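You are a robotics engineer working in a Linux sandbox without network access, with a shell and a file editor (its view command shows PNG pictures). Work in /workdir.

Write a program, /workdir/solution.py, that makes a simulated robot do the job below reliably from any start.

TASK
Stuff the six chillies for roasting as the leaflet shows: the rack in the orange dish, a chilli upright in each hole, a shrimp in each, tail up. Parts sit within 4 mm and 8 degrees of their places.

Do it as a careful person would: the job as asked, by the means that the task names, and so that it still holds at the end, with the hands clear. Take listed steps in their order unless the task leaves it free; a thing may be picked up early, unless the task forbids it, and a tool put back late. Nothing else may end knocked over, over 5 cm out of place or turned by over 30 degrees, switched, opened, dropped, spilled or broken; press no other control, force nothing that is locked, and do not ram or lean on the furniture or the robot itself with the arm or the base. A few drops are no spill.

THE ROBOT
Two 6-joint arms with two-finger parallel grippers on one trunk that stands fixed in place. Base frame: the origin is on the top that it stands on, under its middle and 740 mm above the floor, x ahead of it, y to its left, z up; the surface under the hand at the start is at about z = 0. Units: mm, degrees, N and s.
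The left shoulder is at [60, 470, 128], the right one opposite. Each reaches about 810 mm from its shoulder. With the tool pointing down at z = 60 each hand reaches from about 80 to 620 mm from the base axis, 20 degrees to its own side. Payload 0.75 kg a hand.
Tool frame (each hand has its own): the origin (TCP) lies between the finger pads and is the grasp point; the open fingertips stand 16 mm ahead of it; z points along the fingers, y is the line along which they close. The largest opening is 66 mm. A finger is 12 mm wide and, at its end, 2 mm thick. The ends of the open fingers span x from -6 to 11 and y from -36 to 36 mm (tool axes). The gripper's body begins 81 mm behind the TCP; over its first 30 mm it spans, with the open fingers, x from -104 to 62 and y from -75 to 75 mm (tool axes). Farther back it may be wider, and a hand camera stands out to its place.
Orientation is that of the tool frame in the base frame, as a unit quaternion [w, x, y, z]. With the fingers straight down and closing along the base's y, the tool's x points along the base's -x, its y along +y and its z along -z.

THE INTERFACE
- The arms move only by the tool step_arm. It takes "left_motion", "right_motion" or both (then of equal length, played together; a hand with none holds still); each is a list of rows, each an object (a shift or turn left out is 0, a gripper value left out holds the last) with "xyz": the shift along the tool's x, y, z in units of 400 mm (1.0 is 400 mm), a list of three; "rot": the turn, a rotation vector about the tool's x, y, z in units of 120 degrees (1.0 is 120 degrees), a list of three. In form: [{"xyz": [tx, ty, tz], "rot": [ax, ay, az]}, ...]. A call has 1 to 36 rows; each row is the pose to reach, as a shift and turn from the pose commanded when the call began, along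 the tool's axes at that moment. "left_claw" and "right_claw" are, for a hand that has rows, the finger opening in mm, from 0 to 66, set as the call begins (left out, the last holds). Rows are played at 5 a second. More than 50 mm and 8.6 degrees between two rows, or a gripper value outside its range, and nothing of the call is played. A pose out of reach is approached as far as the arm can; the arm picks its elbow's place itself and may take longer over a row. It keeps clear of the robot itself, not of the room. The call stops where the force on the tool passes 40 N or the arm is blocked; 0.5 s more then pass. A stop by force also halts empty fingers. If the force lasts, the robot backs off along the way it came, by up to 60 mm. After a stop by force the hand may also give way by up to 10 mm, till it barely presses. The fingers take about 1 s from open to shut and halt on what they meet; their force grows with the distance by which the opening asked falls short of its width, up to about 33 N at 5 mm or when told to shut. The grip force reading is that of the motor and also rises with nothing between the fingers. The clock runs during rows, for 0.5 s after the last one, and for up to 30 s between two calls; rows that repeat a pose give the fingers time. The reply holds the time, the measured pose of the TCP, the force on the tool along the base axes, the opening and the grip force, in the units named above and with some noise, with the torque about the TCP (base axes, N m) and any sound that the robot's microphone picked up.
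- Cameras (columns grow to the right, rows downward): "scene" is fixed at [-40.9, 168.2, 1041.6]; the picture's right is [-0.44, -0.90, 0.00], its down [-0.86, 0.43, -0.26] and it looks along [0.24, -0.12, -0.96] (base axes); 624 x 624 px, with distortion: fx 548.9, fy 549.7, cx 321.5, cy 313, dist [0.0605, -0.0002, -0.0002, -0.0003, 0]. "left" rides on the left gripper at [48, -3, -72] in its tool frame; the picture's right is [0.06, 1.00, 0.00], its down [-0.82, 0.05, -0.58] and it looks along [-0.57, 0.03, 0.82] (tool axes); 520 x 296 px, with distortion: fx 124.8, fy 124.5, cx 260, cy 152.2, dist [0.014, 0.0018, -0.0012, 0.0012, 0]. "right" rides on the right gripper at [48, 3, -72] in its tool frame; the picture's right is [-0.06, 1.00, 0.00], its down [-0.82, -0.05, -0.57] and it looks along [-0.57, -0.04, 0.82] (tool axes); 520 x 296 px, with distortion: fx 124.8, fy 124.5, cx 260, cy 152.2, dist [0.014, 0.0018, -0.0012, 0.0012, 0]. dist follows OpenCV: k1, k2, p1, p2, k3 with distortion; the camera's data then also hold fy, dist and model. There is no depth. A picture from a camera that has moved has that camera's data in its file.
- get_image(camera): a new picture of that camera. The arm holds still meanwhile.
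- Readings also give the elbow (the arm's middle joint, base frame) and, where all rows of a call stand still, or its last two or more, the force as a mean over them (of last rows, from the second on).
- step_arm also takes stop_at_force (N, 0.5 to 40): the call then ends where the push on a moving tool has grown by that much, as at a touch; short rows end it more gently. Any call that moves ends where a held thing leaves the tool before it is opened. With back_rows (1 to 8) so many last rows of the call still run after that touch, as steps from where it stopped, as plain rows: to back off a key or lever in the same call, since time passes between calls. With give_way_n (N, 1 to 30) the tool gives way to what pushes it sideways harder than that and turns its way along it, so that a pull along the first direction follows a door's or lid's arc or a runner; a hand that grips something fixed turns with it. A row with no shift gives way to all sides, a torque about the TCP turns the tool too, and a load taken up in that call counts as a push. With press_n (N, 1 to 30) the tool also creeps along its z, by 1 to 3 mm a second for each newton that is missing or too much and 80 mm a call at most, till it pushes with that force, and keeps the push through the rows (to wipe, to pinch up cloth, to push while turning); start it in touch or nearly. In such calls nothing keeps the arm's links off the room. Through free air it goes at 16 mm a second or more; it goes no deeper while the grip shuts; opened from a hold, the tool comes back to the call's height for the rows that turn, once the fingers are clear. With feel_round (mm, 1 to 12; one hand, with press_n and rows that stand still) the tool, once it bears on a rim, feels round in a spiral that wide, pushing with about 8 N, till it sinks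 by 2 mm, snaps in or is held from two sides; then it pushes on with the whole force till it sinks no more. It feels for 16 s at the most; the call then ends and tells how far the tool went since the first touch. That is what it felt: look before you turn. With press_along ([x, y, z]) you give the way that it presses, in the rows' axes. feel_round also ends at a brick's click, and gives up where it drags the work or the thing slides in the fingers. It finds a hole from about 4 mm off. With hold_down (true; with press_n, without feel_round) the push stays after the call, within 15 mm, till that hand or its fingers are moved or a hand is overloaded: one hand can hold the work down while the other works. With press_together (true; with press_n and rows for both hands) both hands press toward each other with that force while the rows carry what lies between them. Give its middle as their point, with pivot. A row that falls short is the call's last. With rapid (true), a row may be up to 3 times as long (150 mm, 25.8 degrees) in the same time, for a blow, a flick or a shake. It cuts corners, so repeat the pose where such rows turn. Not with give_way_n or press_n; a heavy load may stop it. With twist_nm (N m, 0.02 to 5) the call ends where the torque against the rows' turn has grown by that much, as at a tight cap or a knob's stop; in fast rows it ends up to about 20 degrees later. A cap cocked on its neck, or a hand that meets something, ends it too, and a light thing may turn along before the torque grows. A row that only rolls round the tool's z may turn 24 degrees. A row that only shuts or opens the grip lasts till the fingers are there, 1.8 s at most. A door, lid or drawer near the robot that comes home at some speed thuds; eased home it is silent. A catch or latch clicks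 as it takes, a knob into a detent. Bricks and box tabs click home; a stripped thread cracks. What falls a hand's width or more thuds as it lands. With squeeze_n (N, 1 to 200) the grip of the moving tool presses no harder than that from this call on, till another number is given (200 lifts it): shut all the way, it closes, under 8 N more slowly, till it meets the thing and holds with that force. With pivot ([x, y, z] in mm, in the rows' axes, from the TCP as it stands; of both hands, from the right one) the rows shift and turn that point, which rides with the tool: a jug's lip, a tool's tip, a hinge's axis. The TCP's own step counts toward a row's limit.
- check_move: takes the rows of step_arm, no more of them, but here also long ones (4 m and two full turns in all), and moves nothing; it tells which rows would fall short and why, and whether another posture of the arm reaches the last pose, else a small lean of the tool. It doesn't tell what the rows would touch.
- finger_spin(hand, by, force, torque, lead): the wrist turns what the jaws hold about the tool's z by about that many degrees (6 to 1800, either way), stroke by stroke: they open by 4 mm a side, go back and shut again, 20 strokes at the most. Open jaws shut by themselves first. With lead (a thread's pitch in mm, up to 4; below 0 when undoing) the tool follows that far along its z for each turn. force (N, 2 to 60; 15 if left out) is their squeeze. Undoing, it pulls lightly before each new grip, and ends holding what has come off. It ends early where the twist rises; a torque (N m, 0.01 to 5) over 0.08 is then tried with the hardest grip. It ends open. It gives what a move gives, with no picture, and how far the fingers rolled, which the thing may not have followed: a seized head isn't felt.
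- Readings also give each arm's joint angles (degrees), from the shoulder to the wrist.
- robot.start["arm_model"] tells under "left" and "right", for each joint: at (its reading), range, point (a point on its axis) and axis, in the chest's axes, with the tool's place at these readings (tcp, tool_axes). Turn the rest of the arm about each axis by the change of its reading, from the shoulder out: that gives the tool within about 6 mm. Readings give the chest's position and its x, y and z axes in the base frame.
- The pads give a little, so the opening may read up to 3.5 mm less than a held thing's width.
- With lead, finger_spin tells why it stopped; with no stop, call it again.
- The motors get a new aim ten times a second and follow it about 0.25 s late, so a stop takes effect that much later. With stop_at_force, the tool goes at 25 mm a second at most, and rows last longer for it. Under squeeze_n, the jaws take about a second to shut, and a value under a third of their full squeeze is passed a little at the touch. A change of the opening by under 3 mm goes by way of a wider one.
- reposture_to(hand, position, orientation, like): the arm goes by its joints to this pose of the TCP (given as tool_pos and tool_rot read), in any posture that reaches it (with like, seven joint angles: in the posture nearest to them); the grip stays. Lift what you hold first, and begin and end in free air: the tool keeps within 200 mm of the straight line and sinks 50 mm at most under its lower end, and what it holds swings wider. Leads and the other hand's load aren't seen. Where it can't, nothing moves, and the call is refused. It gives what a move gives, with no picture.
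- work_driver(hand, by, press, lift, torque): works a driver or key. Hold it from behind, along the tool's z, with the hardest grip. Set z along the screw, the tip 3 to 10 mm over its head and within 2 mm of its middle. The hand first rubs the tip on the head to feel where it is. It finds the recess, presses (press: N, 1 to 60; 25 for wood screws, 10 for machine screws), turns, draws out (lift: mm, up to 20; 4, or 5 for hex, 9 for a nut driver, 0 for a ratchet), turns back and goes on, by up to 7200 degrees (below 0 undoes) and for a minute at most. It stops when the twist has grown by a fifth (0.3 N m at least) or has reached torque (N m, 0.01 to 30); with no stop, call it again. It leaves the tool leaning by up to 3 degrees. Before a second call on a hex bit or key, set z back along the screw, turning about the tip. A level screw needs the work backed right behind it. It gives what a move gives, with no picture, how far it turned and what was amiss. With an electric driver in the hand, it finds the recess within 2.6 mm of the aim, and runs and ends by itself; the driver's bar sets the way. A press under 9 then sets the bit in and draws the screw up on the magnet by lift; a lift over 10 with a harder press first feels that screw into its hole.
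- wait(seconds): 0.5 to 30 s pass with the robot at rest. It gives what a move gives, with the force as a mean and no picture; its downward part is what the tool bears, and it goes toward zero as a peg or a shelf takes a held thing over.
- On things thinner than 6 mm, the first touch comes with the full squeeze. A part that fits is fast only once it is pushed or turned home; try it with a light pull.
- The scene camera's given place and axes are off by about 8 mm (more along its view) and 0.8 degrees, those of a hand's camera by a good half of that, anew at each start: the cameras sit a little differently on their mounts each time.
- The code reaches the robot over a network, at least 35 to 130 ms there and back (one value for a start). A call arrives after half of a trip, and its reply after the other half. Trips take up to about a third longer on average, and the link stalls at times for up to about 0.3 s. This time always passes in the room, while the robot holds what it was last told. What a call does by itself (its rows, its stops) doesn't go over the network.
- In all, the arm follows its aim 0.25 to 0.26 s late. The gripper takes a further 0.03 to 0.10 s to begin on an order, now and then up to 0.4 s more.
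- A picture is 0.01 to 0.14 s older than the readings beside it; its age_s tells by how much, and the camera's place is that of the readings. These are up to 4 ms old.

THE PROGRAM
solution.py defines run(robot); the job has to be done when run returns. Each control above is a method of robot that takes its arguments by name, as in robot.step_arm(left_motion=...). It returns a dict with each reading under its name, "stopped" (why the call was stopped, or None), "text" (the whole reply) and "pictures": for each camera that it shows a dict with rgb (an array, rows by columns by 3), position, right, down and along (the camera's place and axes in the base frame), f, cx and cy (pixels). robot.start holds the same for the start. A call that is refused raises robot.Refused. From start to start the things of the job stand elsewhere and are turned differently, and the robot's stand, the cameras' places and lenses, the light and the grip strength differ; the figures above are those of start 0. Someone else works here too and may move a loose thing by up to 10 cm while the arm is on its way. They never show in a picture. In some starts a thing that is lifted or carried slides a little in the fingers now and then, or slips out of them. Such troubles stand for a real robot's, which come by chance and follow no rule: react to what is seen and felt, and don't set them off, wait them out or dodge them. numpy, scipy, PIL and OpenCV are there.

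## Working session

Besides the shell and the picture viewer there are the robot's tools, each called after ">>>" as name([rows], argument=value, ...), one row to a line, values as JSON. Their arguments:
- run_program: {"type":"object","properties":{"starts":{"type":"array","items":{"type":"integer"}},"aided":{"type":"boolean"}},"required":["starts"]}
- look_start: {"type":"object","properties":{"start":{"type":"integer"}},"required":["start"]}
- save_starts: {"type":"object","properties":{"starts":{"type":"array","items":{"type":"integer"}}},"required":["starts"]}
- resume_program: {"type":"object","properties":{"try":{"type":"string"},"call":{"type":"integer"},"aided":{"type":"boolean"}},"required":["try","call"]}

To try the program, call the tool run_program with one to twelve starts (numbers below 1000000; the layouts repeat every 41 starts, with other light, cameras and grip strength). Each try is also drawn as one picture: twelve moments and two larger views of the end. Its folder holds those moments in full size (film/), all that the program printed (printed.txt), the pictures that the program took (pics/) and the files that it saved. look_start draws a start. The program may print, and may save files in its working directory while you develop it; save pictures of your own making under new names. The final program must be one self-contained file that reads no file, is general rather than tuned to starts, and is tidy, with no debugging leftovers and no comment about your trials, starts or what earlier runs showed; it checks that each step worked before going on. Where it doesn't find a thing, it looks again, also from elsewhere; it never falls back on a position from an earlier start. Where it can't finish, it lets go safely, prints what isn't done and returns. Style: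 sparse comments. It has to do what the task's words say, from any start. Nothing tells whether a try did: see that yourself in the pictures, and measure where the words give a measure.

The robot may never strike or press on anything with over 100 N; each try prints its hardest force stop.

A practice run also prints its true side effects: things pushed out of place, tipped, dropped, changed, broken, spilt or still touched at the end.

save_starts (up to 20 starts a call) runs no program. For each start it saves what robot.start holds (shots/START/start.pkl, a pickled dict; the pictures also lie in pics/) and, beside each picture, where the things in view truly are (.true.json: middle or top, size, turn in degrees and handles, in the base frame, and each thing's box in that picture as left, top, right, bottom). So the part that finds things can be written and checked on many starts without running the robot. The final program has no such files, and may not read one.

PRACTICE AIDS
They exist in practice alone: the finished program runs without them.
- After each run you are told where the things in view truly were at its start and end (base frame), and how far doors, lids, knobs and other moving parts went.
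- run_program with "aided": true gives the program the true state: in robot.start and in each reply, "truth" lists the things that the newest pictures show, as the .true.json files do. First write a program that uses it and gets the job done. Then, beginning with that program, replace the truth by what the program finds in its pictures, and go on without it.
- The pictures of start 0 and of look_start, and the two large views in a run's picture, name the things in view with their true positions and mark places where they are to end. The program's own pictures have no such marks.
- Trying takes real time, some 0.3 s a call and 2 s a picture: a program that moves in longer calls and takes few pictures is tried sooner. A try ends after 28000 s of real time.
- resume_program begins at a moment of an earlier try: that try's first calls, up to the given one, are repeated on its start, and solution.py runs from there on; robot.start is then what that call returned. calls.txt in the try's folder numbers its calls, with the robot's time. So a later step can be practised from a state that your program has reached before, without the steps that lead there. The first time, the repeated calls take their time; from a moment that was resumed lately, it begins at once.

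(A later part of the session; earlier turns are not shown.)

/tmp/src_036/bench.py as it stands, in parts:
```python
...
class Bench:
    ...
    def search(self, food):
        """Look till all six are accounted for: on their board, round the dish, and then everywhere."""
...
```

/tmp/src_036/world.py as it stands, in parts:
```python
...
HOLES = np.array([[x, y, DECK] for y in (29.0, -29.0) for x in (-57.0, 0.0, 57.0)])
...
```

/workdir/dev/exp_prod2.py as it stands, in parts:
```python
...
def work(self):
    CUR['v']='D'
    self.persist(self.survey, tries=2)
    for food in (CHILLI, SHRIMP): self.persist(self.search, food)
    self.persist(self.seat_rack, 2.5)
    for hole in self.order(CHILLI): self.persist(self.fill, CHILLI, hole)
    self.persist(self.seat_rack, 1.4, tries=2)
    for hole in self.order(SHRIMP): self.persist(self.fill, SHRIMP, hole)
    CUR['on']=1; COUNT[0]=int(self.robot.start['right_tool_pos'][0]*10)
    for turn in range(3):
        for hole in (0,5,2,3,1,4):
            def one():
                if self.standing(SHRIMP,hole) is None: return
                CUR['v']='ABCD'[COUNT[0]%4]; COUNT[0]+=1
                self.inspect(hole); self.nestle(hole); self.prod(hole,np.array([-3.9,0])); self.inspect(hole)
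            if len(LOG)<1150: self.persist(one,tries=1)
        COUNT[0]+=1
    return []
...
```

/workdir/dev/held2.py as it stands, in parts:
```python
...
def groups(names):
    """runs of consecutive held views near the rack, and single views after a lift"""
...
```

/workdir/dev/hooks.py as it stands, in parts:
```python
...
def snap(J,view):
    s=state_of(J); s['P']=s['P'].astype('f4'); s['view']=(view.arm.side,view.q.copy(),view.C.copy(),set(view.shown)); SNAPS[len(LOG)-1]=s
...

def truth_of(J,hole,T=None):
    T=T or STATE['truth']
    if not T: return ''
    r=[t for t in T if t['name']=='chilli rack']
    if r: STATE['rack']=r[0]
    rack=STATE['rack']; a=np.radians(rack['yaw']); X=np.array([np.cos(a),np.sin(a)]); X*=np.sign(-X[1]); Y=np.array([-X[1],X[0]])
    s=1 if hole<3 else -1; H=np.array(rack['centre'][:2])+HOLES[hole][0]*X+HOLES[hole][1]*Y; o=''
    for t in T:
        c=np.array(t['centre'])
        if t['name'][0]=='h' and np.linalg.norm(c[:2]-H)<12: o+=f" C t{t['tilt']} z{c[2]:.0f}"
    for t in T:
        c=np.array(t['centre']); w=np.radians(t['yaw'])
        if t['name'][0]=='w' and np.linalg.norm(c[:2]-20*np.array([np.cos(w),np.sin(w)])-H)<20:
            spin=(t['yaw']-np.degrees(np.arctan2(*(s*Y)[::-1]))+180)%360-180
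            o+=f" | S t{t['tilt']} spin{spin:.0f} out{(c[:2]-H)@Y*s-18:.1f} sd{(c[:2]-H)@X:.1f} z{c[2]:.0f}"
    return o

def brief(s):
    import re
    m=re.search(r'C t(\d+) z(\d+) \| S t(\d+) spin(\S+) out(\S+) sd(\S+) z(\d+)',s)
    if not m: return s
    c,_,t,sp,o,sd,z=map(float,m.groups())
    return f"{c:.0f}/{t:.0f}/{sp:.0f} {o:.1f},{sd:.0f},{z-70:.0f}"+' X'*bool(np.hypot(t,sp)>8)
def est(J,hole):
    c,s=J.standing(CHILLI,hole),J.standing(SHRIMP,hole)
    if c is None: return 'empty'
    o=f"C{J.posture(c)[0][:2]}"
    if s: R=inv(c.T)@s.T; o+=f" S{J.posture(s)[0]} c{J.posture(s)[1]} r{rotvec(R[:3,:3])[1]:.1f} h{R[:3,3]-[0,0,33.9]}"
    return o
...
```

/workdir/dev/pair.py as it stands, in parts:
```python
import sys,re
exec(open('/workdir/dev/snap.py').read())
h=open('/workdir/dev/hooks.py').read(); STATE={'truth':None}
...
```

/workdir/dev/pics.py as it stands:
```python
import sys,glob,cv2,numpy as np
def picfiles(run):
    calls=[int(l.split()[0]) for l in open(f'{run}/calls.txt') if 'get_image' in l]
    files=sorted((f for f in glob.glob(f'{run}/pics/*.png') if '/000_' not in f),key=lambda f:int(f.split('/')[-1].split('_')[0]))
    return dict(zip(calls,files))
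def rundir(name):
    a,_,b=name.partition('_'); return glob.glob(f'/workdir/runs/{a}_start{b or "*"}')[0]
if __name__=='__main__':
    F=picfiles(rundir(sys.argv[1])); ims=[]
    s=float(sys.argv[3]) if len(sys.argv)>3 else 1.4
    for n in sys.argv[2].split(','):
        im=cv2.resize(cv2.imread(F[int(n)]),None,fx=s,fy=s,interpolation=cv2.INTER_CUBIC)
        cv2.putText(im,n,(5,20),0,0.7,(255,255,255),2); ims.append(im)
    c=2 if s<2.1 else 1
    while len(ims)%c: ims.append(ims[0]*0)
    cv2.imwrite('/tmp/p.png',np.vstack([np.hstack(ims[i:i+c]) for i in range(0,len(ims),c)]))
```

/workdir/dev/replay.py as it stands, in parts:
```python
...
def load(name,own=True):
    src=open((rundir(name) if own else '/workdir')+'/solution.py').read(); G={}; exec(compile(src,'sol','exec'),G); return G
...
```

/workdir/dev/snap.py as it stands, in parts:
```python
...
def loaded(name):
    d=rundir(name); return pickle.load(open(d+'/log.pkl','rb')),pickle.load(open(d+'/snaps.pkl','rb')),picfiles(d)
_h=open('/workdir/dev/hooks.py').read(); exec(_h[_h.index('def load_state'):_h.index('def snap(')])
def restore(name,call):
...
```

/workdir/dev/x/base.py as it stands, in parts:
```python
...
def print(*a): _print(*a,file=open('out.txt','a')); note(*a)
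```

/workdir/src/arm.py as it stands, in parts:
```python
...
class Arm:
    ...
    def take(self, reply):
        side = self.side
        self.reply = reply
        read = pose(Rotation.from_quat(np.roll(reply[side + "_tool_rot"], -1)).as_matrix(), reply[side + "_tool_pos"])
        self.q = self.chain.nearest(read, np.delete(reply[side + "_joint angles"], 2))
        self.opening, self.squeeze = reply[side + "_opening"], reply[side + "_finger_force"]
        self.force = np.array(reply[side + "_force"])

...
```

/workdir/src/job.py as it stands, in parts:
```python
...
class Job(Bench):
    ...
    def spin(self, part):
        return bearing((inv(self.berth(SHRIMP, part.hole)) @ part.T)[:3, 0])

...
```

>>> run_program(starts=[50,53,54,55,56,57], aided=true)

```text
start 50: the program ran to its end; ended at 1696 s after 1000 calls; force stops 0; side effects: none; picture: runs/037_start50/film.png
truly, at the start (base frame, mm): roasting dish middle [211.0, -23.0, 13.0], turned -95.0 degrees; chilli rack middle [394.0, -25.0, 35.0], turned 91.0 degrees; hollow chilli middle [210.0, 354.0, 21.0], turned -159.0 degrees; whole shrimp middle [243.0, -268.0, 16.0], turned 179.0 degrees; hollow chilli middle [187.0, 240.0, 21.0], turned -173.0 degrees; whole shrimp middle [225.0, -383.0, 16.0], turned 165.0 degrees; hollow chilli middle [283.0, 339.0, 21.0], turned -176.0 degrees; whole shrimp middle [316.0, -280.0, 16.0], turned 162.0 degrees; hollow chilli middle [260.0, 226.0, 21.0], turned -162.0 degrees; whole shrimp middle [298.0, -394.0, 16.0], turned 176.0 degrees; hollow chilli middle [355.0, 325.0, 21.0], turned -160.0 degrees; whole shrimp middle [389.0, -292.0, 16.0], turned 178.0 degrees; hollow chilli middle [332.0, 211.0, 21.0], turned -171.0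 degrees; whole shrimp middle [371.0, -406.0, 16.0], turned 167.0 degrees; chilli leaflet middle [576.0, -120.0, 133.0], turned -90.0 degrees; shrimp board middle [307.0, -337.0, 4.0], turned -99.0 degrees
truly, at the end (base frame, mm): roasting dish middle [211.0, -23.0, 13.0], turned -95.0 degrees; chilli rack middle [214.0, -26.0, 39.0], turned 85.0 degrees; hollow chilli middle [244.0, -29.0, 40.0], turned -58.0 degrees; whole shrimp middle [262.0, -90.0, 67.0], turned -4.0 degrees; hollow chilli middle [183.0, -23.0, 40.0], turned -59.0 degrees; whole shrimp middle [161.0, -22.0, 68.0], turned 175.0 degrees; hollow chilli middle [239.0, -85.0, 40.0], turned -130.0 degrees; whole shrimp middle [165.0, 34.0, 67.0], turned 175.0 degrees; hollow chilli middle [188.0, 34.0, 40.0], turned -24.0 degrees; whole shrimp middle [266.0, -30.0, 67.0], turned -4.0 degrees; hollow chilli middle [249.0, 28.0, 40.0], turned 157.0 degrees; whole shrimp middle [156.0, -77.0, 68.0], turned 174.0 degrees; hollow chilli middle [178.0, -80.0, 40.0], turned -96.0 degrees; whole shrimp middle [272.0, 24.0, 68.0], turned -4.0 degrees; shrimp board middle [307.0, -337.0, 4.0], turned -99.0 degrees; chilli board middle [271.0, 283.0, 4.0], turned -101.0 degrees
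^^^^^^^^^^^^^^^^^^^^^^^^^^^
  File "solution.py", line 275, in play
    self.take(self.robot.step_arm(**{self.side + "_motion": rows}, **options))
              ~~~~~~~~~~~~~~~~~~~^^^^^^^^^^^^^^^^^^^^^^^^^^^^^^^^^^^^^^^^^^^^
  File "solution.py", line 2391, in f
    if len(LOG)>LIMIT: raise RuntimeError('call limit')
                       ^^^^^^^^^^^^^^^^^^^^^^^^^^^^^^^^
RuntimeError: call limit

calls 1001 t 1695.9

start 53: the program ran to its end; ended at 1789 s after 953 calls; force stops 0; side effects: none; picture: runs/037_start53/film.png
truly, at the start (base frame, mm): roasting dish middle [200.0, 120.0, 13.0], turned -92.0 degrees; chilli rack middle [426.0, 137.0, 35.0], turned -84.0 degrees; hollow chilli middle [195.0, 455.0, 21.0], turned -123.0 degrees; whole shrimp middle [127.0, -171.0, 16.0], turned -151.0 degrees; hollow chilli middle [243.0, 350.0, 21.0], turned -137.0 degrees; whole shrimp middle [169.0, -279.0, 16.0], turned -165.0 degrees; hollow chilli middle [262.0, 486.0, 21.0], turned -140.0 degrees; whole shrimp middle [197.0, -144.0, 16.0], turned -168.0 degrees; hollow chilli middle [310.0, 380.0, 21.0], turned -126.0 degrees; whole shrimp middle [238.0, -253.0, 16.0], turned -154.0 degrees; hollow chilli middle [330.0, 516.0, 21.0], turned -124.0 degrees; whole shrimp middle [266.0, -118.0, 16.0], turned -152.0 degrees; hollow chilli middle [378.0, 410.0, 21.0], turned -135.0 degrees; whole shrimp middle [307.0, -226.0, 16.0], turned -163.0 degrees; chilli board middle [286.0, 433.0, 4.0], turned -66.0 degrees; shrimp board middle [217.0, -198.0, 4.0], turned -69.0 degrees
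truly, at the end (base frame, mm): roasting dish middle [200.0, 120.0, 13.0], turned -92.0 degrees; chilli rack middle [199.0, 119.0, 39.0], turned -93.0 degrees; hollow chilli middle [226.0, 60.0, 40.0], turned -43.0 degrees; whole shrimp middle [146.0, 123.0, 68.0], turned 177.0 degrees; hollow chilli middle [229.0, 118.0, 40.0], turned -21.0 degrees; whole shrimp middle [248.0, 117.0, 70.0], turned -4.0 degrees; hollow chilli middle [232.0, 175.0, 40.0], turned -164.0 degrees; whole shrimp middle [143.0, 63.0, 68.0], turned 178.0 degrees; hollow chilli middle [168.0, 121.0, 40.0], turned -21.0 degrees; whole shrimp middle [255.0, 175.0, 68.0], turned -2.0 degrees; hollow chilli middle [171.0, 177.0, 40.0], turned -21.0 degrees; whole shrimp middle [149.0, 179.0, 68.0], turned 177.0 degrees; hollow chilli middle [166.0, 64.0, 40.0], turned -19.0 degrees; whole shrimp middle [248.0, 59.0, 69.0], turned -2.0 degrees; chilli board middle [286.0, 433.0, 4.0], turned -66.0 degrees; shrimp board middle [218.0, -198.0, 4.0], turned -69.0 degrees
All six chillies are stuffed.
calls 954 t 1789.4

start 54: the program ran to its end; ended at 1742 s after 1000 calls; force stops 0; side effects: none; picture: runs/037_start54/film.png
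truly, at the start (base frame, mm): roasting dish middle [188.0, 21.0, 13.0], turned -99.0 degrees; chilli rack middle [359.0, -24.0, 35.0], turned -97.0 degrees; hollow chilli middle [225.0, 369.0, 21.0], turned -128.0 degrees; whole shrimp middle [247.0, -234.0, 16.0], turned 172.0 degrees; hollow chilli middle [264.0, 260.0, 21.0], turned -142.0 degrees; whole shrimp middle [215.0, -345.0, 16.0], turned 158.0 degrees; hollow chilli middle [295.0, 394.0, 21.0], turned -145.0 degrees; whole shrimp middle [318.0, -254.0, 16.0], turned 155.0 degrees; hollow chilli middle [334.0, 284.0, 21.0], turned -131.0 degrees; whole shrimp middle [286.0, -366.0, 16.0], turned 169.0 degrees; hollow chilli middle [364.0, 419.0, 21.0], turned -129.0 degrees; whole shrimp middle [389.0, -275.0, 16.0], turned 171.0 degrees; hollow chilli middle [404.0, 309.0, 21.0], turned -140.0 degrees; whole shrimp middle [357.0, -386.0, 16.0], turned 160.0 degrees; shrimp board middle [302.0, -310.0, 4.0], turned -106.0 degrees; chilli board middle [314.0, 339.0, 4.0], turned -70.0 degrees
truly, at the end (base frame, mm): roasting dish middle [188.0, 21.0, 13.0], turned -99.0 degrees; chilli rack middle [189.0, 22.0, 39.0], turned -99.0 degrees; hollow chilli middle [219.0, 17.0, 40.0], turned -63.0 degrees; whole shrimp middle [232.0, -43.0, 68.0], turned -9.0 degrees; hollow chilli middle [211.0, -39.0, 40.0], turned -63.0 degrees; whole shrimp middle [130.0, -24.0, 69.0], turned 174.0 degrees; hollow chilli middle [229.0, 73.0, 40.0], turned 153.0 degrees; whole shrimp middle [138.0, 30.0, 68.0], turned 172.0 degrees; hollow chilli middle [160.0, 26.0, 40.0], turned -46.0 degrees; whole shrimp middle [242.0, 13.0, 67.0], turned -9.0 degrees; hollow chilli middle [168.0, 83.0, 40.0], turned -27.0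 degrees; whole shrimp middle [146.0, 87.0, 68.0], turned 173.0 degrees; hollow chilli middle [151.0, -29.0, 40.0], turned -62.0 degrees; whole shrimp middle [250.0, 71.0, 69.0], turned -9.0 degrees; shrimp board middle [301.0, -309.0, 4.0], turned -106.0 degrees; chilli board middle [314.0, 339.0, 4.0], turned -70.0 degrees
Setback: the shrimp left the fingers.
^^^^^^^^^^^^^^^^^^^^^^^^^^^
  File "solution.py", line 275, in play
    self.take(self.robot.step_arm(**{self.side + "_motion": rows}, **options))
              ~~~~~~~~~~~~~~~~~~~^^^^^^^^^^^^^^^^^^^^^^^^^^^^^^^^^^^^^^^^^^^^
  File "solution.py", line 2391, in f
    if len(LOG)>LIMIT: raise RuntimeError('call limit')
                       ^^^^^^^^^^^^^^^^^^^^^^^^^^^^^^^^
RuntimeError: call limit

calls 1001 t 1742.0

start 55: the program ran to its end; ended at 1750 s after 1000 calls; force stops 0; side effects: none; picture: runs/037_start55/film.png
truly, at the start (base frame, mm): roasting dish middle [300.0, 11.0, 13.0], turned -93.0 degrees; chilli rack middle [450.0, 10.0, 35.0], turned -88.0 degrees; hollow chilli middle [250.0, 368.0, 21.0], turned -144.0 degrees; whole shrimp middle [217.0, -217.0, 16.0], turned 178.0 degrees; hollow chilli middle [256.0, 252.0, 21.0], turned -158.0 degrees; whole shrimp middle [197.0, -331.0, 16.0], turned 164.0 degrees; hollow chilli middle [324.0, 372.0, 21.0], turned -161.0 degrees; whole shrimp middle [290.0, -229.0, 16.0], turned 161.0 degrees; hollow chilli middle [330.0, 256.0, 21.0], turned -147.0 degrees; whole shrimp middle [270.0, -344.0, 16.0], turned 175.0 degrees; hollow chilli middle [398.0, 376.0, 21.0], turned -145.0 degrees; whole shrimp middle [363.0, -242.0, 16.0], turned 177.0 degrees; hollow chilli middle [404.0, 260.0, 21.0], turned -156.0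 degrees; whole shrimp middle [343.0, -356.0, 16.0], turned 166.0 degrees; chilli board middle [327.0, 314.0, 4.0], turned -87.0 degrees; shrimp board middle [280.0, -287.0, 4.0], turned -100.0 degrees
truly, at the end (base frame, mm): roasting dish middle [300.0, 11.0, 13.0], turned -93.0 degrees; chilli rack middle [299.0, 11.0, 39.0], turned -93.0 degrees; hollow chilli middle [333.0, 67.0, 40.0], turned 51.0 degrees; whole shrimp middle [250.0, 68.0, 68.0], turned 178.0 degrees; hollow chilli middle [269.0, 13.0, 40.0], turned -18.0 degrees; whole shrimp middle [248.0, -44.0, 70.0], turned -178.0 degrees; hollow chilli middle [327.0, -47.0, 40.0], turned -57.0 degrees; whole shrimp middle [247.0, 15.0, 66.0], turned 180.0 degrees; hollow chilli middle [267.0, -44.0, 40.0], turned -21.0 degrees; whole shrimp middle [352.0, 7.0, 68.0], turned -6.0 degrees; hollow chilli middle [272.0, 70.0, 40.0], turned -21.0 degrees; whole shrimp middle [349.0, -50.0, 67.0], turned -3.0 degrees; hollow chilli middle [330.0, 10.0, 40.0], turned -21.0 degrees; whole shrimp middle [355.0, 66.0, 69.0], turned -3.0 degrees; chilli board middle [327.0, 314.0, 4.0], turned -87.0 degrees; shrimp board middle [281.0, -286.0, 4.0], turned -100.0 degrees
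Setback: the fingers missed the chilli.
Setback: a chilli isn't where it was.
^^^^^^^^^^^^^^^^^^^^^^^^^^^
  File "solution.py", line 275, in play
    self.take(self.robot.step_arm(**{self.side + "_motion": rows}, **options))
              ~~~~~~~~~~~~~~~~~~~^^^^^^^^^^^^^^^^^^^^^^^^^^^^^^^^^^^^^^^^^^^^
  File "solution.py", line 2391, in f
    if len(LOG)>LIMIT: raise RuntimeError('call limit')
                       ^^^^^^^^^^^^^^^^^^^^^^^^^^^^^^^^
RuntimeError: call limit

calls 1001 t 1750.0

start 56: the program ran to its end; ended at 1832 s after 1000 calls; force stops 0; side effects: prawn is still touched; picture: runs/037_start56/film.png
truly, at the start (base frame, mm): roasting dish middle [216.0, 121.0, 13.0], turned 70.0 degrees; chilli rack middle [440.0, 152.0, 35.0], turned -93.0 degrees; hollow chilli middle [252.0, 487.0, 21.0], turned -155.0 degrees; whole shrimp middle [179.0, -134.0, 16.0], turned 176.0 degrees; hollow chilli middle [236.0, 372.0, 21.0], turned -169.0 degrees; whole shrimp middle [156.0, -248.0, 16.0], turned 162.0 degrees; hollow chilli middle [325.0, 477.0, 21.0], turned -172.0 degrees; whole shrimp middle [252.0, -150.0, 16.0], turned 159.0 degrees; hollow chilli middle [309.0, 362.0, 21.0], turned -158.0 degrees; whole shrimp middle [228.0, -263.0, 16.0], turned 173.0 degrees; hollow chilli middle [399.0, 466.0, 21.0], turned -156.0 degrees; whole shrimp middle [324.0, -165.0, 16.0], turned 175.0 degrees; hollow chilli middle [383.0, 352.0, 21.0], turned -167.0 degrees; whole shrimp middle [300.0, -278.0, 16.0], turned 164.0 degrees; chilli board middle [317.0, 419.0, 4.0], turned -98.0 degrees; shrimp board middle [240.0, -206.0, 4.0], turned -102.0 degrees
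truly, at the end (base frame, mm): roasting dish middle [216.0, 121.0, 13.0], turned 70.0 degrees; chilli rack middle [216.0, 122.0, 39.0], turned -111.0 degrees; hollow chilli middle [223.0, 58.0, 40.0], turned -111.0 degrees; whole shrimp middle [198.0, 188.0, 77.0], turned 161.0 degrees; hollow chilli middle [265.0, 164.0, 40.0], turned 139.0 degrees; whole shrimp middle [166.0, 140.0, 68.0], turned 160.0 degrees; hollow chilli middle [167.0, 79.0, 40.0], turned -39.0 degrees; whole shrimp middle [147.0, 90.0, 68.0], turned 154.0 degrees; hollow chilli middle [245.0, 110.0, 40.0], turned -40.0 degrees; whole shrimp middle [265.0, 103.0, 68.0], turned -22.0 degrees; hollow chilli middle [187.0, 132.0, 40.0], turned -40.0 degrees; whole shrimp middle [242.0, 52.0, 70.0], turned -22.0 degrees; hollow chilli middle [209.0, 185.0, 40.0], turned 33.0 degrees; whole shrimp middle [285.0, 154.0, 69.0], turned -22.0 degrees; chilli board middle [317.0, 419.0, 4.0], turned -98.0 degrees; shrimp board middle [240.0, -206.0, 4.0], turned -102.0 degrees
^^^^^^^^^^^^^^^^^^^^^^^^^^^
  File "solution.py", line 275, in play
    self.take(self.robot.step_arm(**{self.side + "_motion": rows}, **options))
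              ~~~~~~~~~~~~~~~~~~~^^^^^^^^^^^^^^^^^^^^^^^^^^^^^^^^^^^^^^^^^^^^
  File "solution.py", line 2391, in f
    if len(LOG)>LIMIT: raise RuntimeError('call limit')
                       ^^^^^^^^^^^^^^^^^^^^^^^^^^^^^^^^
RuntimeError: call limit

calls 1001 t 1831.7

start 57: the program ran to its end; ended at 1698 s after 1000 calls; force stops 0; side effects: none; picture: runs/037_start57/film.png
truly, at the start (base frame, mm): roasting dish middle [245.0, 36.0, 13.0], turned -94.0 degrees; chilli rack middle [417.0, 46.0, 35.0], turned -80.0 degrees; hollow chilli middle [247.0, 370.0, 21.0], turned -138.0 degrees; whole shrimp middle [170.0, -187.0, 16.0], turned -170.0 degrees; hollow chilli middle [265.0, 255.0, 21.0], turned -152.0 degrees; whole shrimp middle [174.0, -303.0, 16.0], turned 176.0 degrees; hollow chilli middle [320.0, 381.0, 21.0], turned -155.0 degrees; whole shrimp middle [244.0, -185.0, 16.0], turned 173.0 degrees; hollow chilli middle [338.0, 267.0, 21.0], turned -141.0 degrees; whole shrimp middle [248.0, -301.0, 16.0], turned -173.0 degrees; hollow chilli middle [393.0, 393.0, 21.0], turned -139.0 degrees; whole shrimp middle [318.0, -183.0, 16.0], turned -171.0 degrees; hollow chilli middle [411.0, 278.0, 21.0], turned -150.0 degrees; whole shrimp middle [322.0, -299.0, 16.0], turned 178.0 degrees; chilli board middle [329.0, 324.0, 4.0], turned -81.0 degrees; shrimp board middle [246.0, -243.0, 4.0], turned -88.0 degrees
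truly, at the end (base frame, mm): roasting dish middle [245.0, 36.0, 13.0], turned -94.0 degrees; chilli rack middle [246.0, 36.0, 39.0], turned -94.0 degrees; hollow chilli middle [277.0, 34.0, 40.0], turned -23.0 degrees; whole shrimp middle [197.0, 98.0, 66.0], turned 175.0 degrees; hollow chilli middle [220.0, 95.0, 40.0], turned -23.0 degrees; whole shrimp middle [189.0, -19.0, 67.0], turned 176.0 degrees; hollow chilli middle [273.0, -23.0, 40.0], turned -59.0 degrees; whole shrimp middle [193.0, 38.0, 68.0], turned 178.0 degrees; hollow chilli middle [212.0, -19.0, 40.0], turned -59.0 degrees; whole shrimp middle [298.0, 31.0, 68.0], turned -5.0 degrees; hollow chilli middle [216.0, 38.0, 40.0], turned 13.0 degrees; whole shrimp middle [295.0, -26.0, 68.0], turned -4.0 degrees; hollow chilli middle [280.0, 90.0, 40.0], turned 159.0 degrees; whole shrimp middle [301.0, 88.0, 69.0], turned -3.0 degrees; shrimp board middle [247.0, -243.0, 4.0], turned -88.0 degrees; chilli board middle [329.0, 324.0, 4.0], turned -81.0 degrees
r=f(self,*a,**k)
           ~^^^^^^^^^^^^^
  File "solution.py", line 1477, in look
    view = View(arm, self.robot.get_image(camera=arm.side)["pictures"][arm.side])
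                     ~~~~~~~~~~~~~~~~~~~~^^^^^^^^^^^^^^^^^
  File "solution.py", line 2391, in f
    if len(LOG)>LIMIT: raise RuntimeError('call limit')
                       ^^^^^^^^^^^^^^^^^^^^^^^^^^^^^^^^
RuntimeError: call limit

calls 1001 t 1697.8
```

```bash
cd /workdir; for s in 50 53 57; do echo == $s; grep -E '#(aud|est|left|wait|rel)|nudge_rack$' runs/037_start$s/trace.txt | sed -E 's/ +/ /g' | cut -c1-170 | awk '/#aud/{f=1} f' | head -48; done
```

```text
== 50
 473 865s #aud R1,-1,0 1/14/12 1.4,-10,-2 X | 5/18/1 -6.2,-5,4 X | 0/13/4 1.5,-7,1 X | 2/8/-1 5.0,2,-1 X | 1/9/0 5.3,-1,-3 X | 0/1/1 4.2,1,0 5s
 473 865s #est -2/6/12 1.6,-9,-2 r16* | 5/-15/-2 -6.1,-4,4 r16* | -2/-4/4 2.0,-6,1 r13* | -1/3/-1 4.6,2,-2 r5* | -2/4/0 5.8,-1,-2 r3 | -3/1/-1 4.6,0,0 r3*
 490 892s #rel 0 R1,-1,0 3/1/2 1.2,-0,0
 510 922s #rel 5 R1,-1,0 3/1/2 2.1,2,0
 527 950s #rel 2 R1,-1,0 0/7/1 6.1,-0,-2
 547 980s #rel 3 R1,-1,1 4/3/1 2.1,0,0
 569 1012s #rel 1 R1,-1,0 1/8/4 6.1,-1,-2 X
 589 1042s #rel 4 R1,0,0 0/10/-1 6.3,-1,-3 X
 604 1070s #aud R2,-1,0 2/8/0 5.3,0,-2 | 1/9/4 5.1,-2,-2 X | 1/10/0 6.0,-1,-3 X | 0/7/2 6.1,0,-2 | 0/10/-1 6.3,-1,-3 X | 0/6/1 6.2,1,-2 3s
 604 1070s #est -3/8/-1 6.1,1,-2 r5* | -3/7/5 5.8,-1,-2 r7* | -3/6/1 5.8,-1,-3 r4 | -2/6/-1 5.3,-0,-2 r5 | -2/4/-2 6.1,-1,-2 r3 | -2/4/-1 5.7,1,-1 r2
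 621 1096s #rel 0 R1,0,1 3/3/0 1.2,0,1
 648 1133s #rel 5 R1,0,1 0/8/-0 6.2,-1,-2
 666 1163s #rel 1 R1,0,1 5/2/-3 1.2,2,0
 686 1194s #rel 4 R1,0,1 1/10/-0 5.2,-1,-3 X
 701 1222s #aud R1,0,1 0/4/0 6.2,0,-1 | 4/3/-3 2.3,3,0 | 2/12/0 6.0,-2,-3 X | 1/9/-0 5.1,-0,-3 X | 1/10/-0 5.2,-1,-3 X | 1/9/-0 6.2,-1,-3 X 4s
 701 1222s #est -3/5/-1 5.3,-0,-1 r3 | 3/1/-2 2.5,2,0 r4 | -3/9/1 6.0,-2,-3 r8* | -3/8/0 5.4,1,-4 r5* | -3/5/0 6.5,-0,-3 r3* | -3/8/-1 5.8,-1,-2 r5*
 720 1255s #rel 5 R1,0,1 3/4/1 4.0,2,-1
 740 1285s #rel 2 R1,0,1 2/0/0 3.2,2,0
 760 1316s #rel 3 R1,0,1 2/7/2 3.1,-1,-2
 776 1338s #rel 4 R1,0,1 0/9/-1 5.2,-1,-3 X
 791 1367s #aud R1,0,1 1/5/-1 6.2,0,-1 | 0/8/-3 5.4,3,-2 X | 1/2/0 4.2,2,-1 | 1/8/1 4.1,-1,-2 X | 0/9/-1 5.2,-1,-3 X | 0/7/-0 6.1,1,-2 3s
 791 1367s #est -3/5/-1 5.7,-0,-1 r3 | -2/6/-1 5.6,2,-2 r4 | -1/2/0 5.0,1,-1 r1* | -2/9/1 4.8,0,-3 r7* | -3/3/-1 6.5,-0,-1 r2* | -2/6/-1 5.9,1,-1 r4
 811 1401s #rel 2 R1,0,1 4/4/0 -0.9,-0,1
 830 1433s #rel 3 R1,0,1 5/0/-0 1.1,-1,0
 848 1462s #rel 1 R2,-1,0 4/5/-2 2.4,3,-1
 866 1490s #rel 4 R2,-1,0 1/10/1 6.1,2,-3 X
 882 1520s #aud R2,-1,0 2/7/0 6.2,-1,-2 | 3/6/-2 2.5,4,-1 | 1/9/0 6.3,2,-2 X | 3/3/1 0.2,-0,1 | 1/10/1 6.1,2,-3 X | 0/8/1 5.2,1,-2 X 3s
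 882 1520s #est -4/7/-1 6.2,-0,-2 r3 | 1/3/-2 3.3,4,-1 r5* | -2/7/0 5.9,2,-2 r6* | 2/-5/0 0.9,0,2 r3* | -3/9/1 6.1,2,-3 r6* | -3/7/-2 6.0,1,-2 r5*
 899 1547s #rel 0 R2,-1,0 0/3/1 4.2,-1,-1
 920 1578s #rel 5 R2,-1,0 3/2/-0 3.2,-1,0
 940 1609s #rel 2 R2,-1,1 1/7/0 6.3,2,-2
 963 1643s #rel 3 R2,-1,0 3/11/0 7.2,-0,-3 X
 982 1672s #rel 1 R3,-3,0 3/9/0 4.2,0,-2 X
1000 1696s #rel 4 R3,-3,0 0/8/0 6.1,1,-2
== 53
 545 1047s #aud R1,-1,0 2/7/-1 6.1,1,-2 | 2/14/10 3.8,-8,-2 X | 3/11/4 3.8,-6,-2 X | 2/5/0 6.0,1,-2 | 2/7/-1 7.1,-2,-2 | 1/5/1 6.1,-1,-2 3s
 545 1047s #est -3/7/-2 5.7,2,-1 r5* | -2/3/11 3.0,-7,-2 r16* | -3/5/4 4.1,-6,-1 r10* | -4/6/0 5.7,1,-1 r2 | -4/4/-1 7.5,-1,-3 r2* | -2/5/2 5.2,-1,-1 r3
 565 1075s #rel 0 R1,-1,0 3/0/1 2.0,0,0
 587 1106s #rel 5 R1,-1,0 3/2/-1 3.1,-1,0
 605 1139s #rel 2 R1,-1,0 1/8/12 3.8,-6,-2 X
 623 1166s #rel 3 R0,-1,0 2/0/0 2.0,-0,0
 643 1196s #rel 1 R0,-1,0 4/3/2 2.0,0,0
 659 1223s #rel 4 R0,-1,0 1/10/2 5.0,-0,-3 X
 674 1254s #aud R0,-1,0 0/4/0 6.0,0,-1 | 3/4/2 3.0,0,-1 | 1/9/13 3.8,-7,-2 X | 0/3/0 5.0,-0,-1 | 1/10/2 5.0,-0,-3 X | 2/8/0 7.1,-2,-3 5s
 674 1254s #est -2/2/0 5.0,0,0 r1* | 2/2/3 2.5,-0,0 r5* | -3/8/13 3.5,-7,-2 r14* | -3/2/-1 5.6,-0,-1 r3* | -2/7/2 5.9,1,-3 r5* | -3/7/0 6.3,-1,-2 r4*
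 693 1282s #rel 0 R0,-1,0 4/4/0 1.0,-1,1
 711 1310s #rel 5 R0,-1,0 3/5/-1 3.9,4,0
 732 1340s #rel 2 R1,-1,0 1/3/1 5.0,-1,-1
 750 1368s #rel 3 R-1,-1,-1 4/3/2 2.0,0,0
 771 1398s #rel 1 R-1,-1,-1 0/5/0 6.1,0,-1
 789 1426s #rel 4 R-1,-1,-1 5/2/0 1.1,-0,0
 804 1457s #aud R-1,-1,-1 1/5/1 6.0,-2,-1 | 0/5/0 6.1,0,-1 | 0/4/1 5.1,0,-1 | 2/4/2 3.0,0,-1 | 5/2/0 1.1,-0,0 | 2/9/0 6.0,2,-3 X 4s
 804 1457s #est -3/4/0 5.2,-1,-1 r2 | -2/3/0 5.3,1,-1 r2* | -1/3/1 4.5,0,0 r2 | 0/1/1 3.7,1,0 r4 | 4/-0/-1 2.4,0,0 r4 | -3/8/1 6.4,2,-2 r6*
 821 1488s #rel 5 R-1,-1,-1 5/7/-1 1.9,4,0
 841 1513s #rel 3 R-1,-1,-1 1/5/0 6.0,1,-1
 860 1542s #rel 1 R-1,-1,-1 0/5/0 6.0,-1,-1
 875 1570s #aud R-1,-1,-1 1/5/1 6.0,-1,-2 | 0/5/0 6.0,-1,-1 | 0/4/1 5.1,0,-1 | 1/6/0 6.0,1,-2 | 0/7/0 5.1,-0,-2 | 3/8/0 3.9,4,-1 3s
 875 1570s #est -3/5/0 5.4,-1,-1 r2 | -2/4/1 5.2,-1,-1 r3 | -1/4/1 4.7,1,-1 r3 | -3/6/0 6.1,-0,0 r3 | -3/5/-1 6.4,0,-2 r2 | 0/4/1 3.1,2,-1 r11*
 895 1598s #rel 5 R-1,-1,-1 1/5/1 5.0,2,-1
 915 1623s #rel 1 R-1,-1,-1 3/3/-1 0.0,-0,1
 932 1650s #rel 4 R-1,-1,-1 0/7/0 6.1,-1,-2
 947 1681s #aud R-1,-1,-1 1/6/1 6.0,-2,-2 | 2/2/-1 2.0,-1,0 | 0/5/1 5.1,0,-1 | 1/7/0 6.1,-0,-2 | 0/7/0 6.1,-1,-2 | 1/7/1 6.0,2,-2 2s
 947 1681s #est -3/6/1 5.4,-1,-1 r3 | 0/-3/-1 1.0,-0,1 r3* | -1/4/1 4.8,0,-1 r3 | -3/6/-1 6.2,-1,-2 r3 | -1/5/-1 6.5,-1,-2 r4* | -3/6/1 6.0,2,-2 r3 
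 947 1681s #left []
 947 1681s #wait R-1,-1,-1 1/6/1 6.0,-2,-2 | 2/2/-1 2.0,-1,0 | 0/5/1 5.1,0,-1 | 1/7/0 6.1,-0,-2 | 0/7/0 6.1,-1,-2 | 1/7/1 6.0,2,-2 
 948 1704s #wait R-1,-1,-1 1/6/1 6.0,-2,-2 | 2/2/-1 2.0,-1,0 | 0/5/1 5.1,0,-1 | 1/7/0 6.1,-0,-2 | 0/7/0 6.1,-1,-2 | 1/7/1 6.0,2,-2 
 949 1724s #wait R-1,-1,-1 1/6/1 6.0,-2,-2 | 2/2/-1 2.0,-1,0 | 0/5/1 5.1,0,-1 | 1/7/0 6.1,-0,-2 | 0/7/0 6.1,-1,-2 | 1/7/1 6.0,2,-2 
 950 1745s #wait R-1,-1,-1 1/6/1 6.0,-2,-2 | 2/2/-1 2.0,-1,0 | 0/5/1 5.1,0,-1 | 1/7/0 6.1,-0,-2 | 0/7/0 6.1,-1,-2 | 1/7/1 6.0,2,-2 
 951 1766s #wait R-1,-1,-1 1/6/1 6.0,-2,-2 | 2/2/-1 2.0,-1,0 | 0/5/1 5.1,0,-1 | 1/7/0 6.1,-0,-2 | 0/7/0 6.1,-1,-2 | 1/7/1 6.0,2,-2 
== 57
 463 852s #aud R1,-1,0 3/15/8 1.5,-10,0 X | 3/16/-2 -0.4,-7,1 X | 2/11/6 3.5,-8,-1 X | 2/3/4 4.9,2,-1 | 2/5/1 4.1,1,-1 | 1/8/0 5.2,-1,-2 7s
 463 852s #est -2/-1/8 2.8,-9,0 r15* | 1/-4/-3 -0.3,-6,1 r14* | -2/3/7 3.6,-8,-1 r9* | -1/2/2 3.8,2,-1 r2 | 0/4/1 3.8,1,-1 r4 | -3/6/-1 5.7,-2,-3 r3
 483 885s #rel 0 R1,-1,0 0/3/1 5.0,-1,-1
 503 915s #rel 5 R0,-1,1 3/3/1 3.0,1,0
 525 947s #rel 2 R1,-1,1 0/8/1 5.1,0,-2 X
 546 977s #rel 3 R1,-1,1 3/5/0 3.9,3,-1
 571 1011s #rel 1 R1,-1,1 3/5/6 6.0,-2,-2
 590 1040s #rel 4 R2,-2,1 2/5/0 4.0,1,-1
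 597 1059s nudge_rack
 626 1106s #aud R2,-1,-1 4/8/4 6.0,-3,-3 X | 4/8/7 6.0,-3,-2 X | 3/11/2 6.0,-1,-3 X | 1/7/0 6.1,0,-2 | 1/8/1 6.1,1,-2 X | 4/11/1 7.0,3,-3 X 4s
 626 1106s #est -4/7/4 6.3,-2,-2 r5* | -4/6/8 6.1,-3,-3 r9* | -3/10/3 5.8,-1,-3 r9* | -3/5/0 6.0,0,-2 r5 | -3/6/1 6.0,0,-3 r4 | -4/8/-2 6.6,1,-3 r7*
 647 1138s #rel 0 R2,-1,-1 0/5/0 5.3,0,-1
 665 1167s #rel 5 R2,1,-1 6/6/-1 -4.9,1,2
 687 1198s #rel 2 R2,0,-1 3/2/1 3.2,1,0
 708 1229s #rel 3 R2,0,-1 4/3/0 2.3,-2,0
 731 1262s #rel 1 R2,0,-1 0/6/0 6.2,0,-2
 747 1290s #rel 4 R2,0,-1 6/1/1 0.2,0,0
 762 1319s #aud R2,0,-1 3/8/0 6.2,-1,-2 | 0/7/0 6.2,0,-2 | 1/7/1 6.2,1,-2 | 2/6/0 4.4,-3,-1 | 6/1/1 0.2,0,0 | 6/6/-1 -5.9,1,2 7s
 762 1319s #est -4/8/0 6.6,-0,-2 r4* | -2/4/1 6.0,0,-2 r2* | -3/7/1 6.0,1,-2 r4 | -1/4/0 5.1,-2,-1 r4 | 6/-0/1 0.3,1,0 r6 | 6/-8/-2 -4.3,1,2 r2*
 780 1351s #rel 0 R2,0,-1 3/3/0 0.3,1,1
 796 1378s #rel 5 R2,1,-1 2/5/1 3.2,1,-1
 815 1408s #rel 2 R2,1,-1 0/7/0 6.2,1,-2
 836 1434s #rel 1 R2,1,-1 1/8/-5 5.4,2,-2 X
 851 1461s #aud R2,1,-1 0/4/0 5.3,0,-1 | 1/8/-5 5.4,2,-2 X | 0/7/0 6.2,1,-2 | 1/9/0 6.3,-2,-2 X | 3/10/1 3.6,-5,-1 X | 1/8/1 6.2,1,-2 X 6s
 851 1461s #est -2/4/-1 5.3,1,-1 r3 | -2/6/-2 5.8,2,-3 r5 | -2/7/0 5.7,1,-2 r4 | -3/6/1 6.3,-0,-2 r4 | -1/5/0 3.4,-4,-2 r7* | -3/5/0 6.0,0,-2 r7*
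 868 1490s #rel 0 R2,1,-1 2/1/1 3.1,-2,0
 892 1525s #rel 5 R2,1,-1 5/1/2 1.1,1,0
 917 1559s #rel 2 R2,1,-1 0/5/0 5.1,-0,-1
 933 1586s #rel 3 R3,1,-1 6/2/0 0.2,-0,0
 954 1616s #rel 1 R3,1,-1 3/4/-2 3.2,-0,-1
 973 1646s #rel 4 R2,1,-1 0/5/4 5.2,0,-1
 980 1664s nudge_rack
```

```bash
cd /workdir; export OMP_NUM_THREADS=1; cat > dev/when.py <<'EOF'
import sys,re,glob,os
exec(open('/workdir/dev/snap.py').read())
h=open('/workdir/dev/hooks.py').read(); STATE={'truth':None}
exec(h[h.index('def truth_of'):h.index('def est(')])
from collections import defaultdict
acc=defaultdict(lambda:np.zeros(4))
def st(T):
    o={}
    for hh in range(6):
        m=re.search(r'C t(\d+) z(\d+) \| S t(\d+) spin(\S+) out(\S+) sd(\S+) z(\d+)',truth_of(None,hh,T))
        if m: o[hh]=np.array(list(map(float,m.groups())))
    return o
for d in sorted(glob.glob('/workdir/runs/03[567]_start*')):
    L=pickle.load(open(d+'/log.pkl','rb')); prev=None
    for k in range(430,len(L)):
        r=L[k][2]
        if 't' not in r or not r.get('truth'): continue
        try: s=st(r['truth'])
        except KeyError: continue
        rack=STATE['rack']; c=np.array(rack['centre'][:2]); a=np.radians(rack['yaw']); X=np.array([np.cos(a),np.sin(a)]); X*=np.sign(-X[1]); Y=np.array([-X[1],X[0]])
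        side=min(('left','right'),key=lambda sd:np.linalg.norm(np.array(r[sd+'_tool_pos'])-[*c,90])); p=np.array(r[side+'_tool_pos'])
        cur=(r['t'],s,p,r[side+'_finger_force'],(*rack['centre'][:2],rack['yaw']))
        if prev and prev[4]==cur[4]:
            z=min(p[2],prev[2][2]); zz=max(p[2],prev[2][2])
            cls='holding' if min(cur[3],prev[3])>3 else 'grip/release' if max(cur[3],prev[3])>3 else 'low' if zz<125 else 'in/out' if z<125 else 'hover' if zz<175 else 'far'
            for hh in s:
                if hh in prev[1] and np.linalg.norm(p[:2]-(c+HOLES[hh][0]*X+HOLES[hh][1]*Y))>45 and abs(prev[1][hh][3])<15 and (cls=='far' or np.linalg.norm(prev[2][:2]-(c+HOLES[hh][0]*X+HOLES[hh][1]*Y))>45):
                    o=prev[1][hh][4]; b='S' if o<0 else 'out0-2' if o<2 else 'out2-4' if o<4 else 'out4+'
                    dd=s[hh][4]-o
                    acc[b,cls]+=[cur[0]-prev[0],dd,1,abs(dd)>0.3]
        prev=cur
for k in sorted(acc): v=acc[k]; print(k,f'{v[0]:.0f}s  rate {100*v[1]/v[0]:.2f} mm/100s  changes {v[3]:.0f}/{v[2]:.0f}')
EOF
python3 dev/when.py
```

```text
('S', 'far') 1192s  rate 0.00 mm/100s  changes 0/322
('S', 'grip/release') 626s  rate 5.21 mm/100s  changes 23/258
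('S', 'holding') 1403s  rate 6.40 mm/100s  changes 74/1009
('S', 'hover') 1246s  rate 0.00 mm/100s  changes 0/450
('S', 'in/out') 955s  rate 0.00 mm/100s  changes 0/424
('S', 'low') 1044s  rate 2.60 mm/100s  changes 26/758
('out0-2', 'far') 1060s  rate 0.00 mm/100s  changes 0/274
('out0-2', 'grip/release') 651s  rate 6.91 mm/100s  changes 39/262
('out0-2', 'holding') 1254s  rate 4.80 mm/100s  changes 61/892
('out0-2', 'hover') 1586s  rate 0.00 mm/100s  changes 0/562
('out0-2', 'in/out') 840s  rate 0.12 mm/100s  changes 1/402
('out0-2', 'low') 941s  rate 4.42 mm/100s  changes 32/692
('out2-4', 'far') 1587s  rate 0.00 mm/100s  changes 0/401
('out2-4', 'grip/release') 1105s  rate 6.69 mm/100s  changes 86/446
('out2-4', 'holding') 1787s  rate 5.63 mm/100s  changes 108/1367
('out2-4', 'hover') 2376s  rate 0.00 mm/100s  changes 0/815
('out2-4', 'in/out') 999s  rate 0.19 mm/100s  changes 4/562
('out2-4', 'low') 1181s  rate 3.57 mm/100s  changes 39/883
('out4+', 'far') 10502s  rate 0.00 mm/100s  changes 0/2809
('out4+', 'grip/release') 6063s  rate 0.72 mm/100s  changes 92/2715
('out4+', 'holding') 12657s  rate 0.79 mm/100s  changes 302/10093
('out4+', 'hover') 13465s  rate 0.00 mm/100s  changes 0/4627
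('out4+', 'in/out') 8703s  rate -0.01 mm/100s  changes 2/4199
('out4+', 'low') 8309s  rate 0.31 mm/100s  changes 71/6080
```

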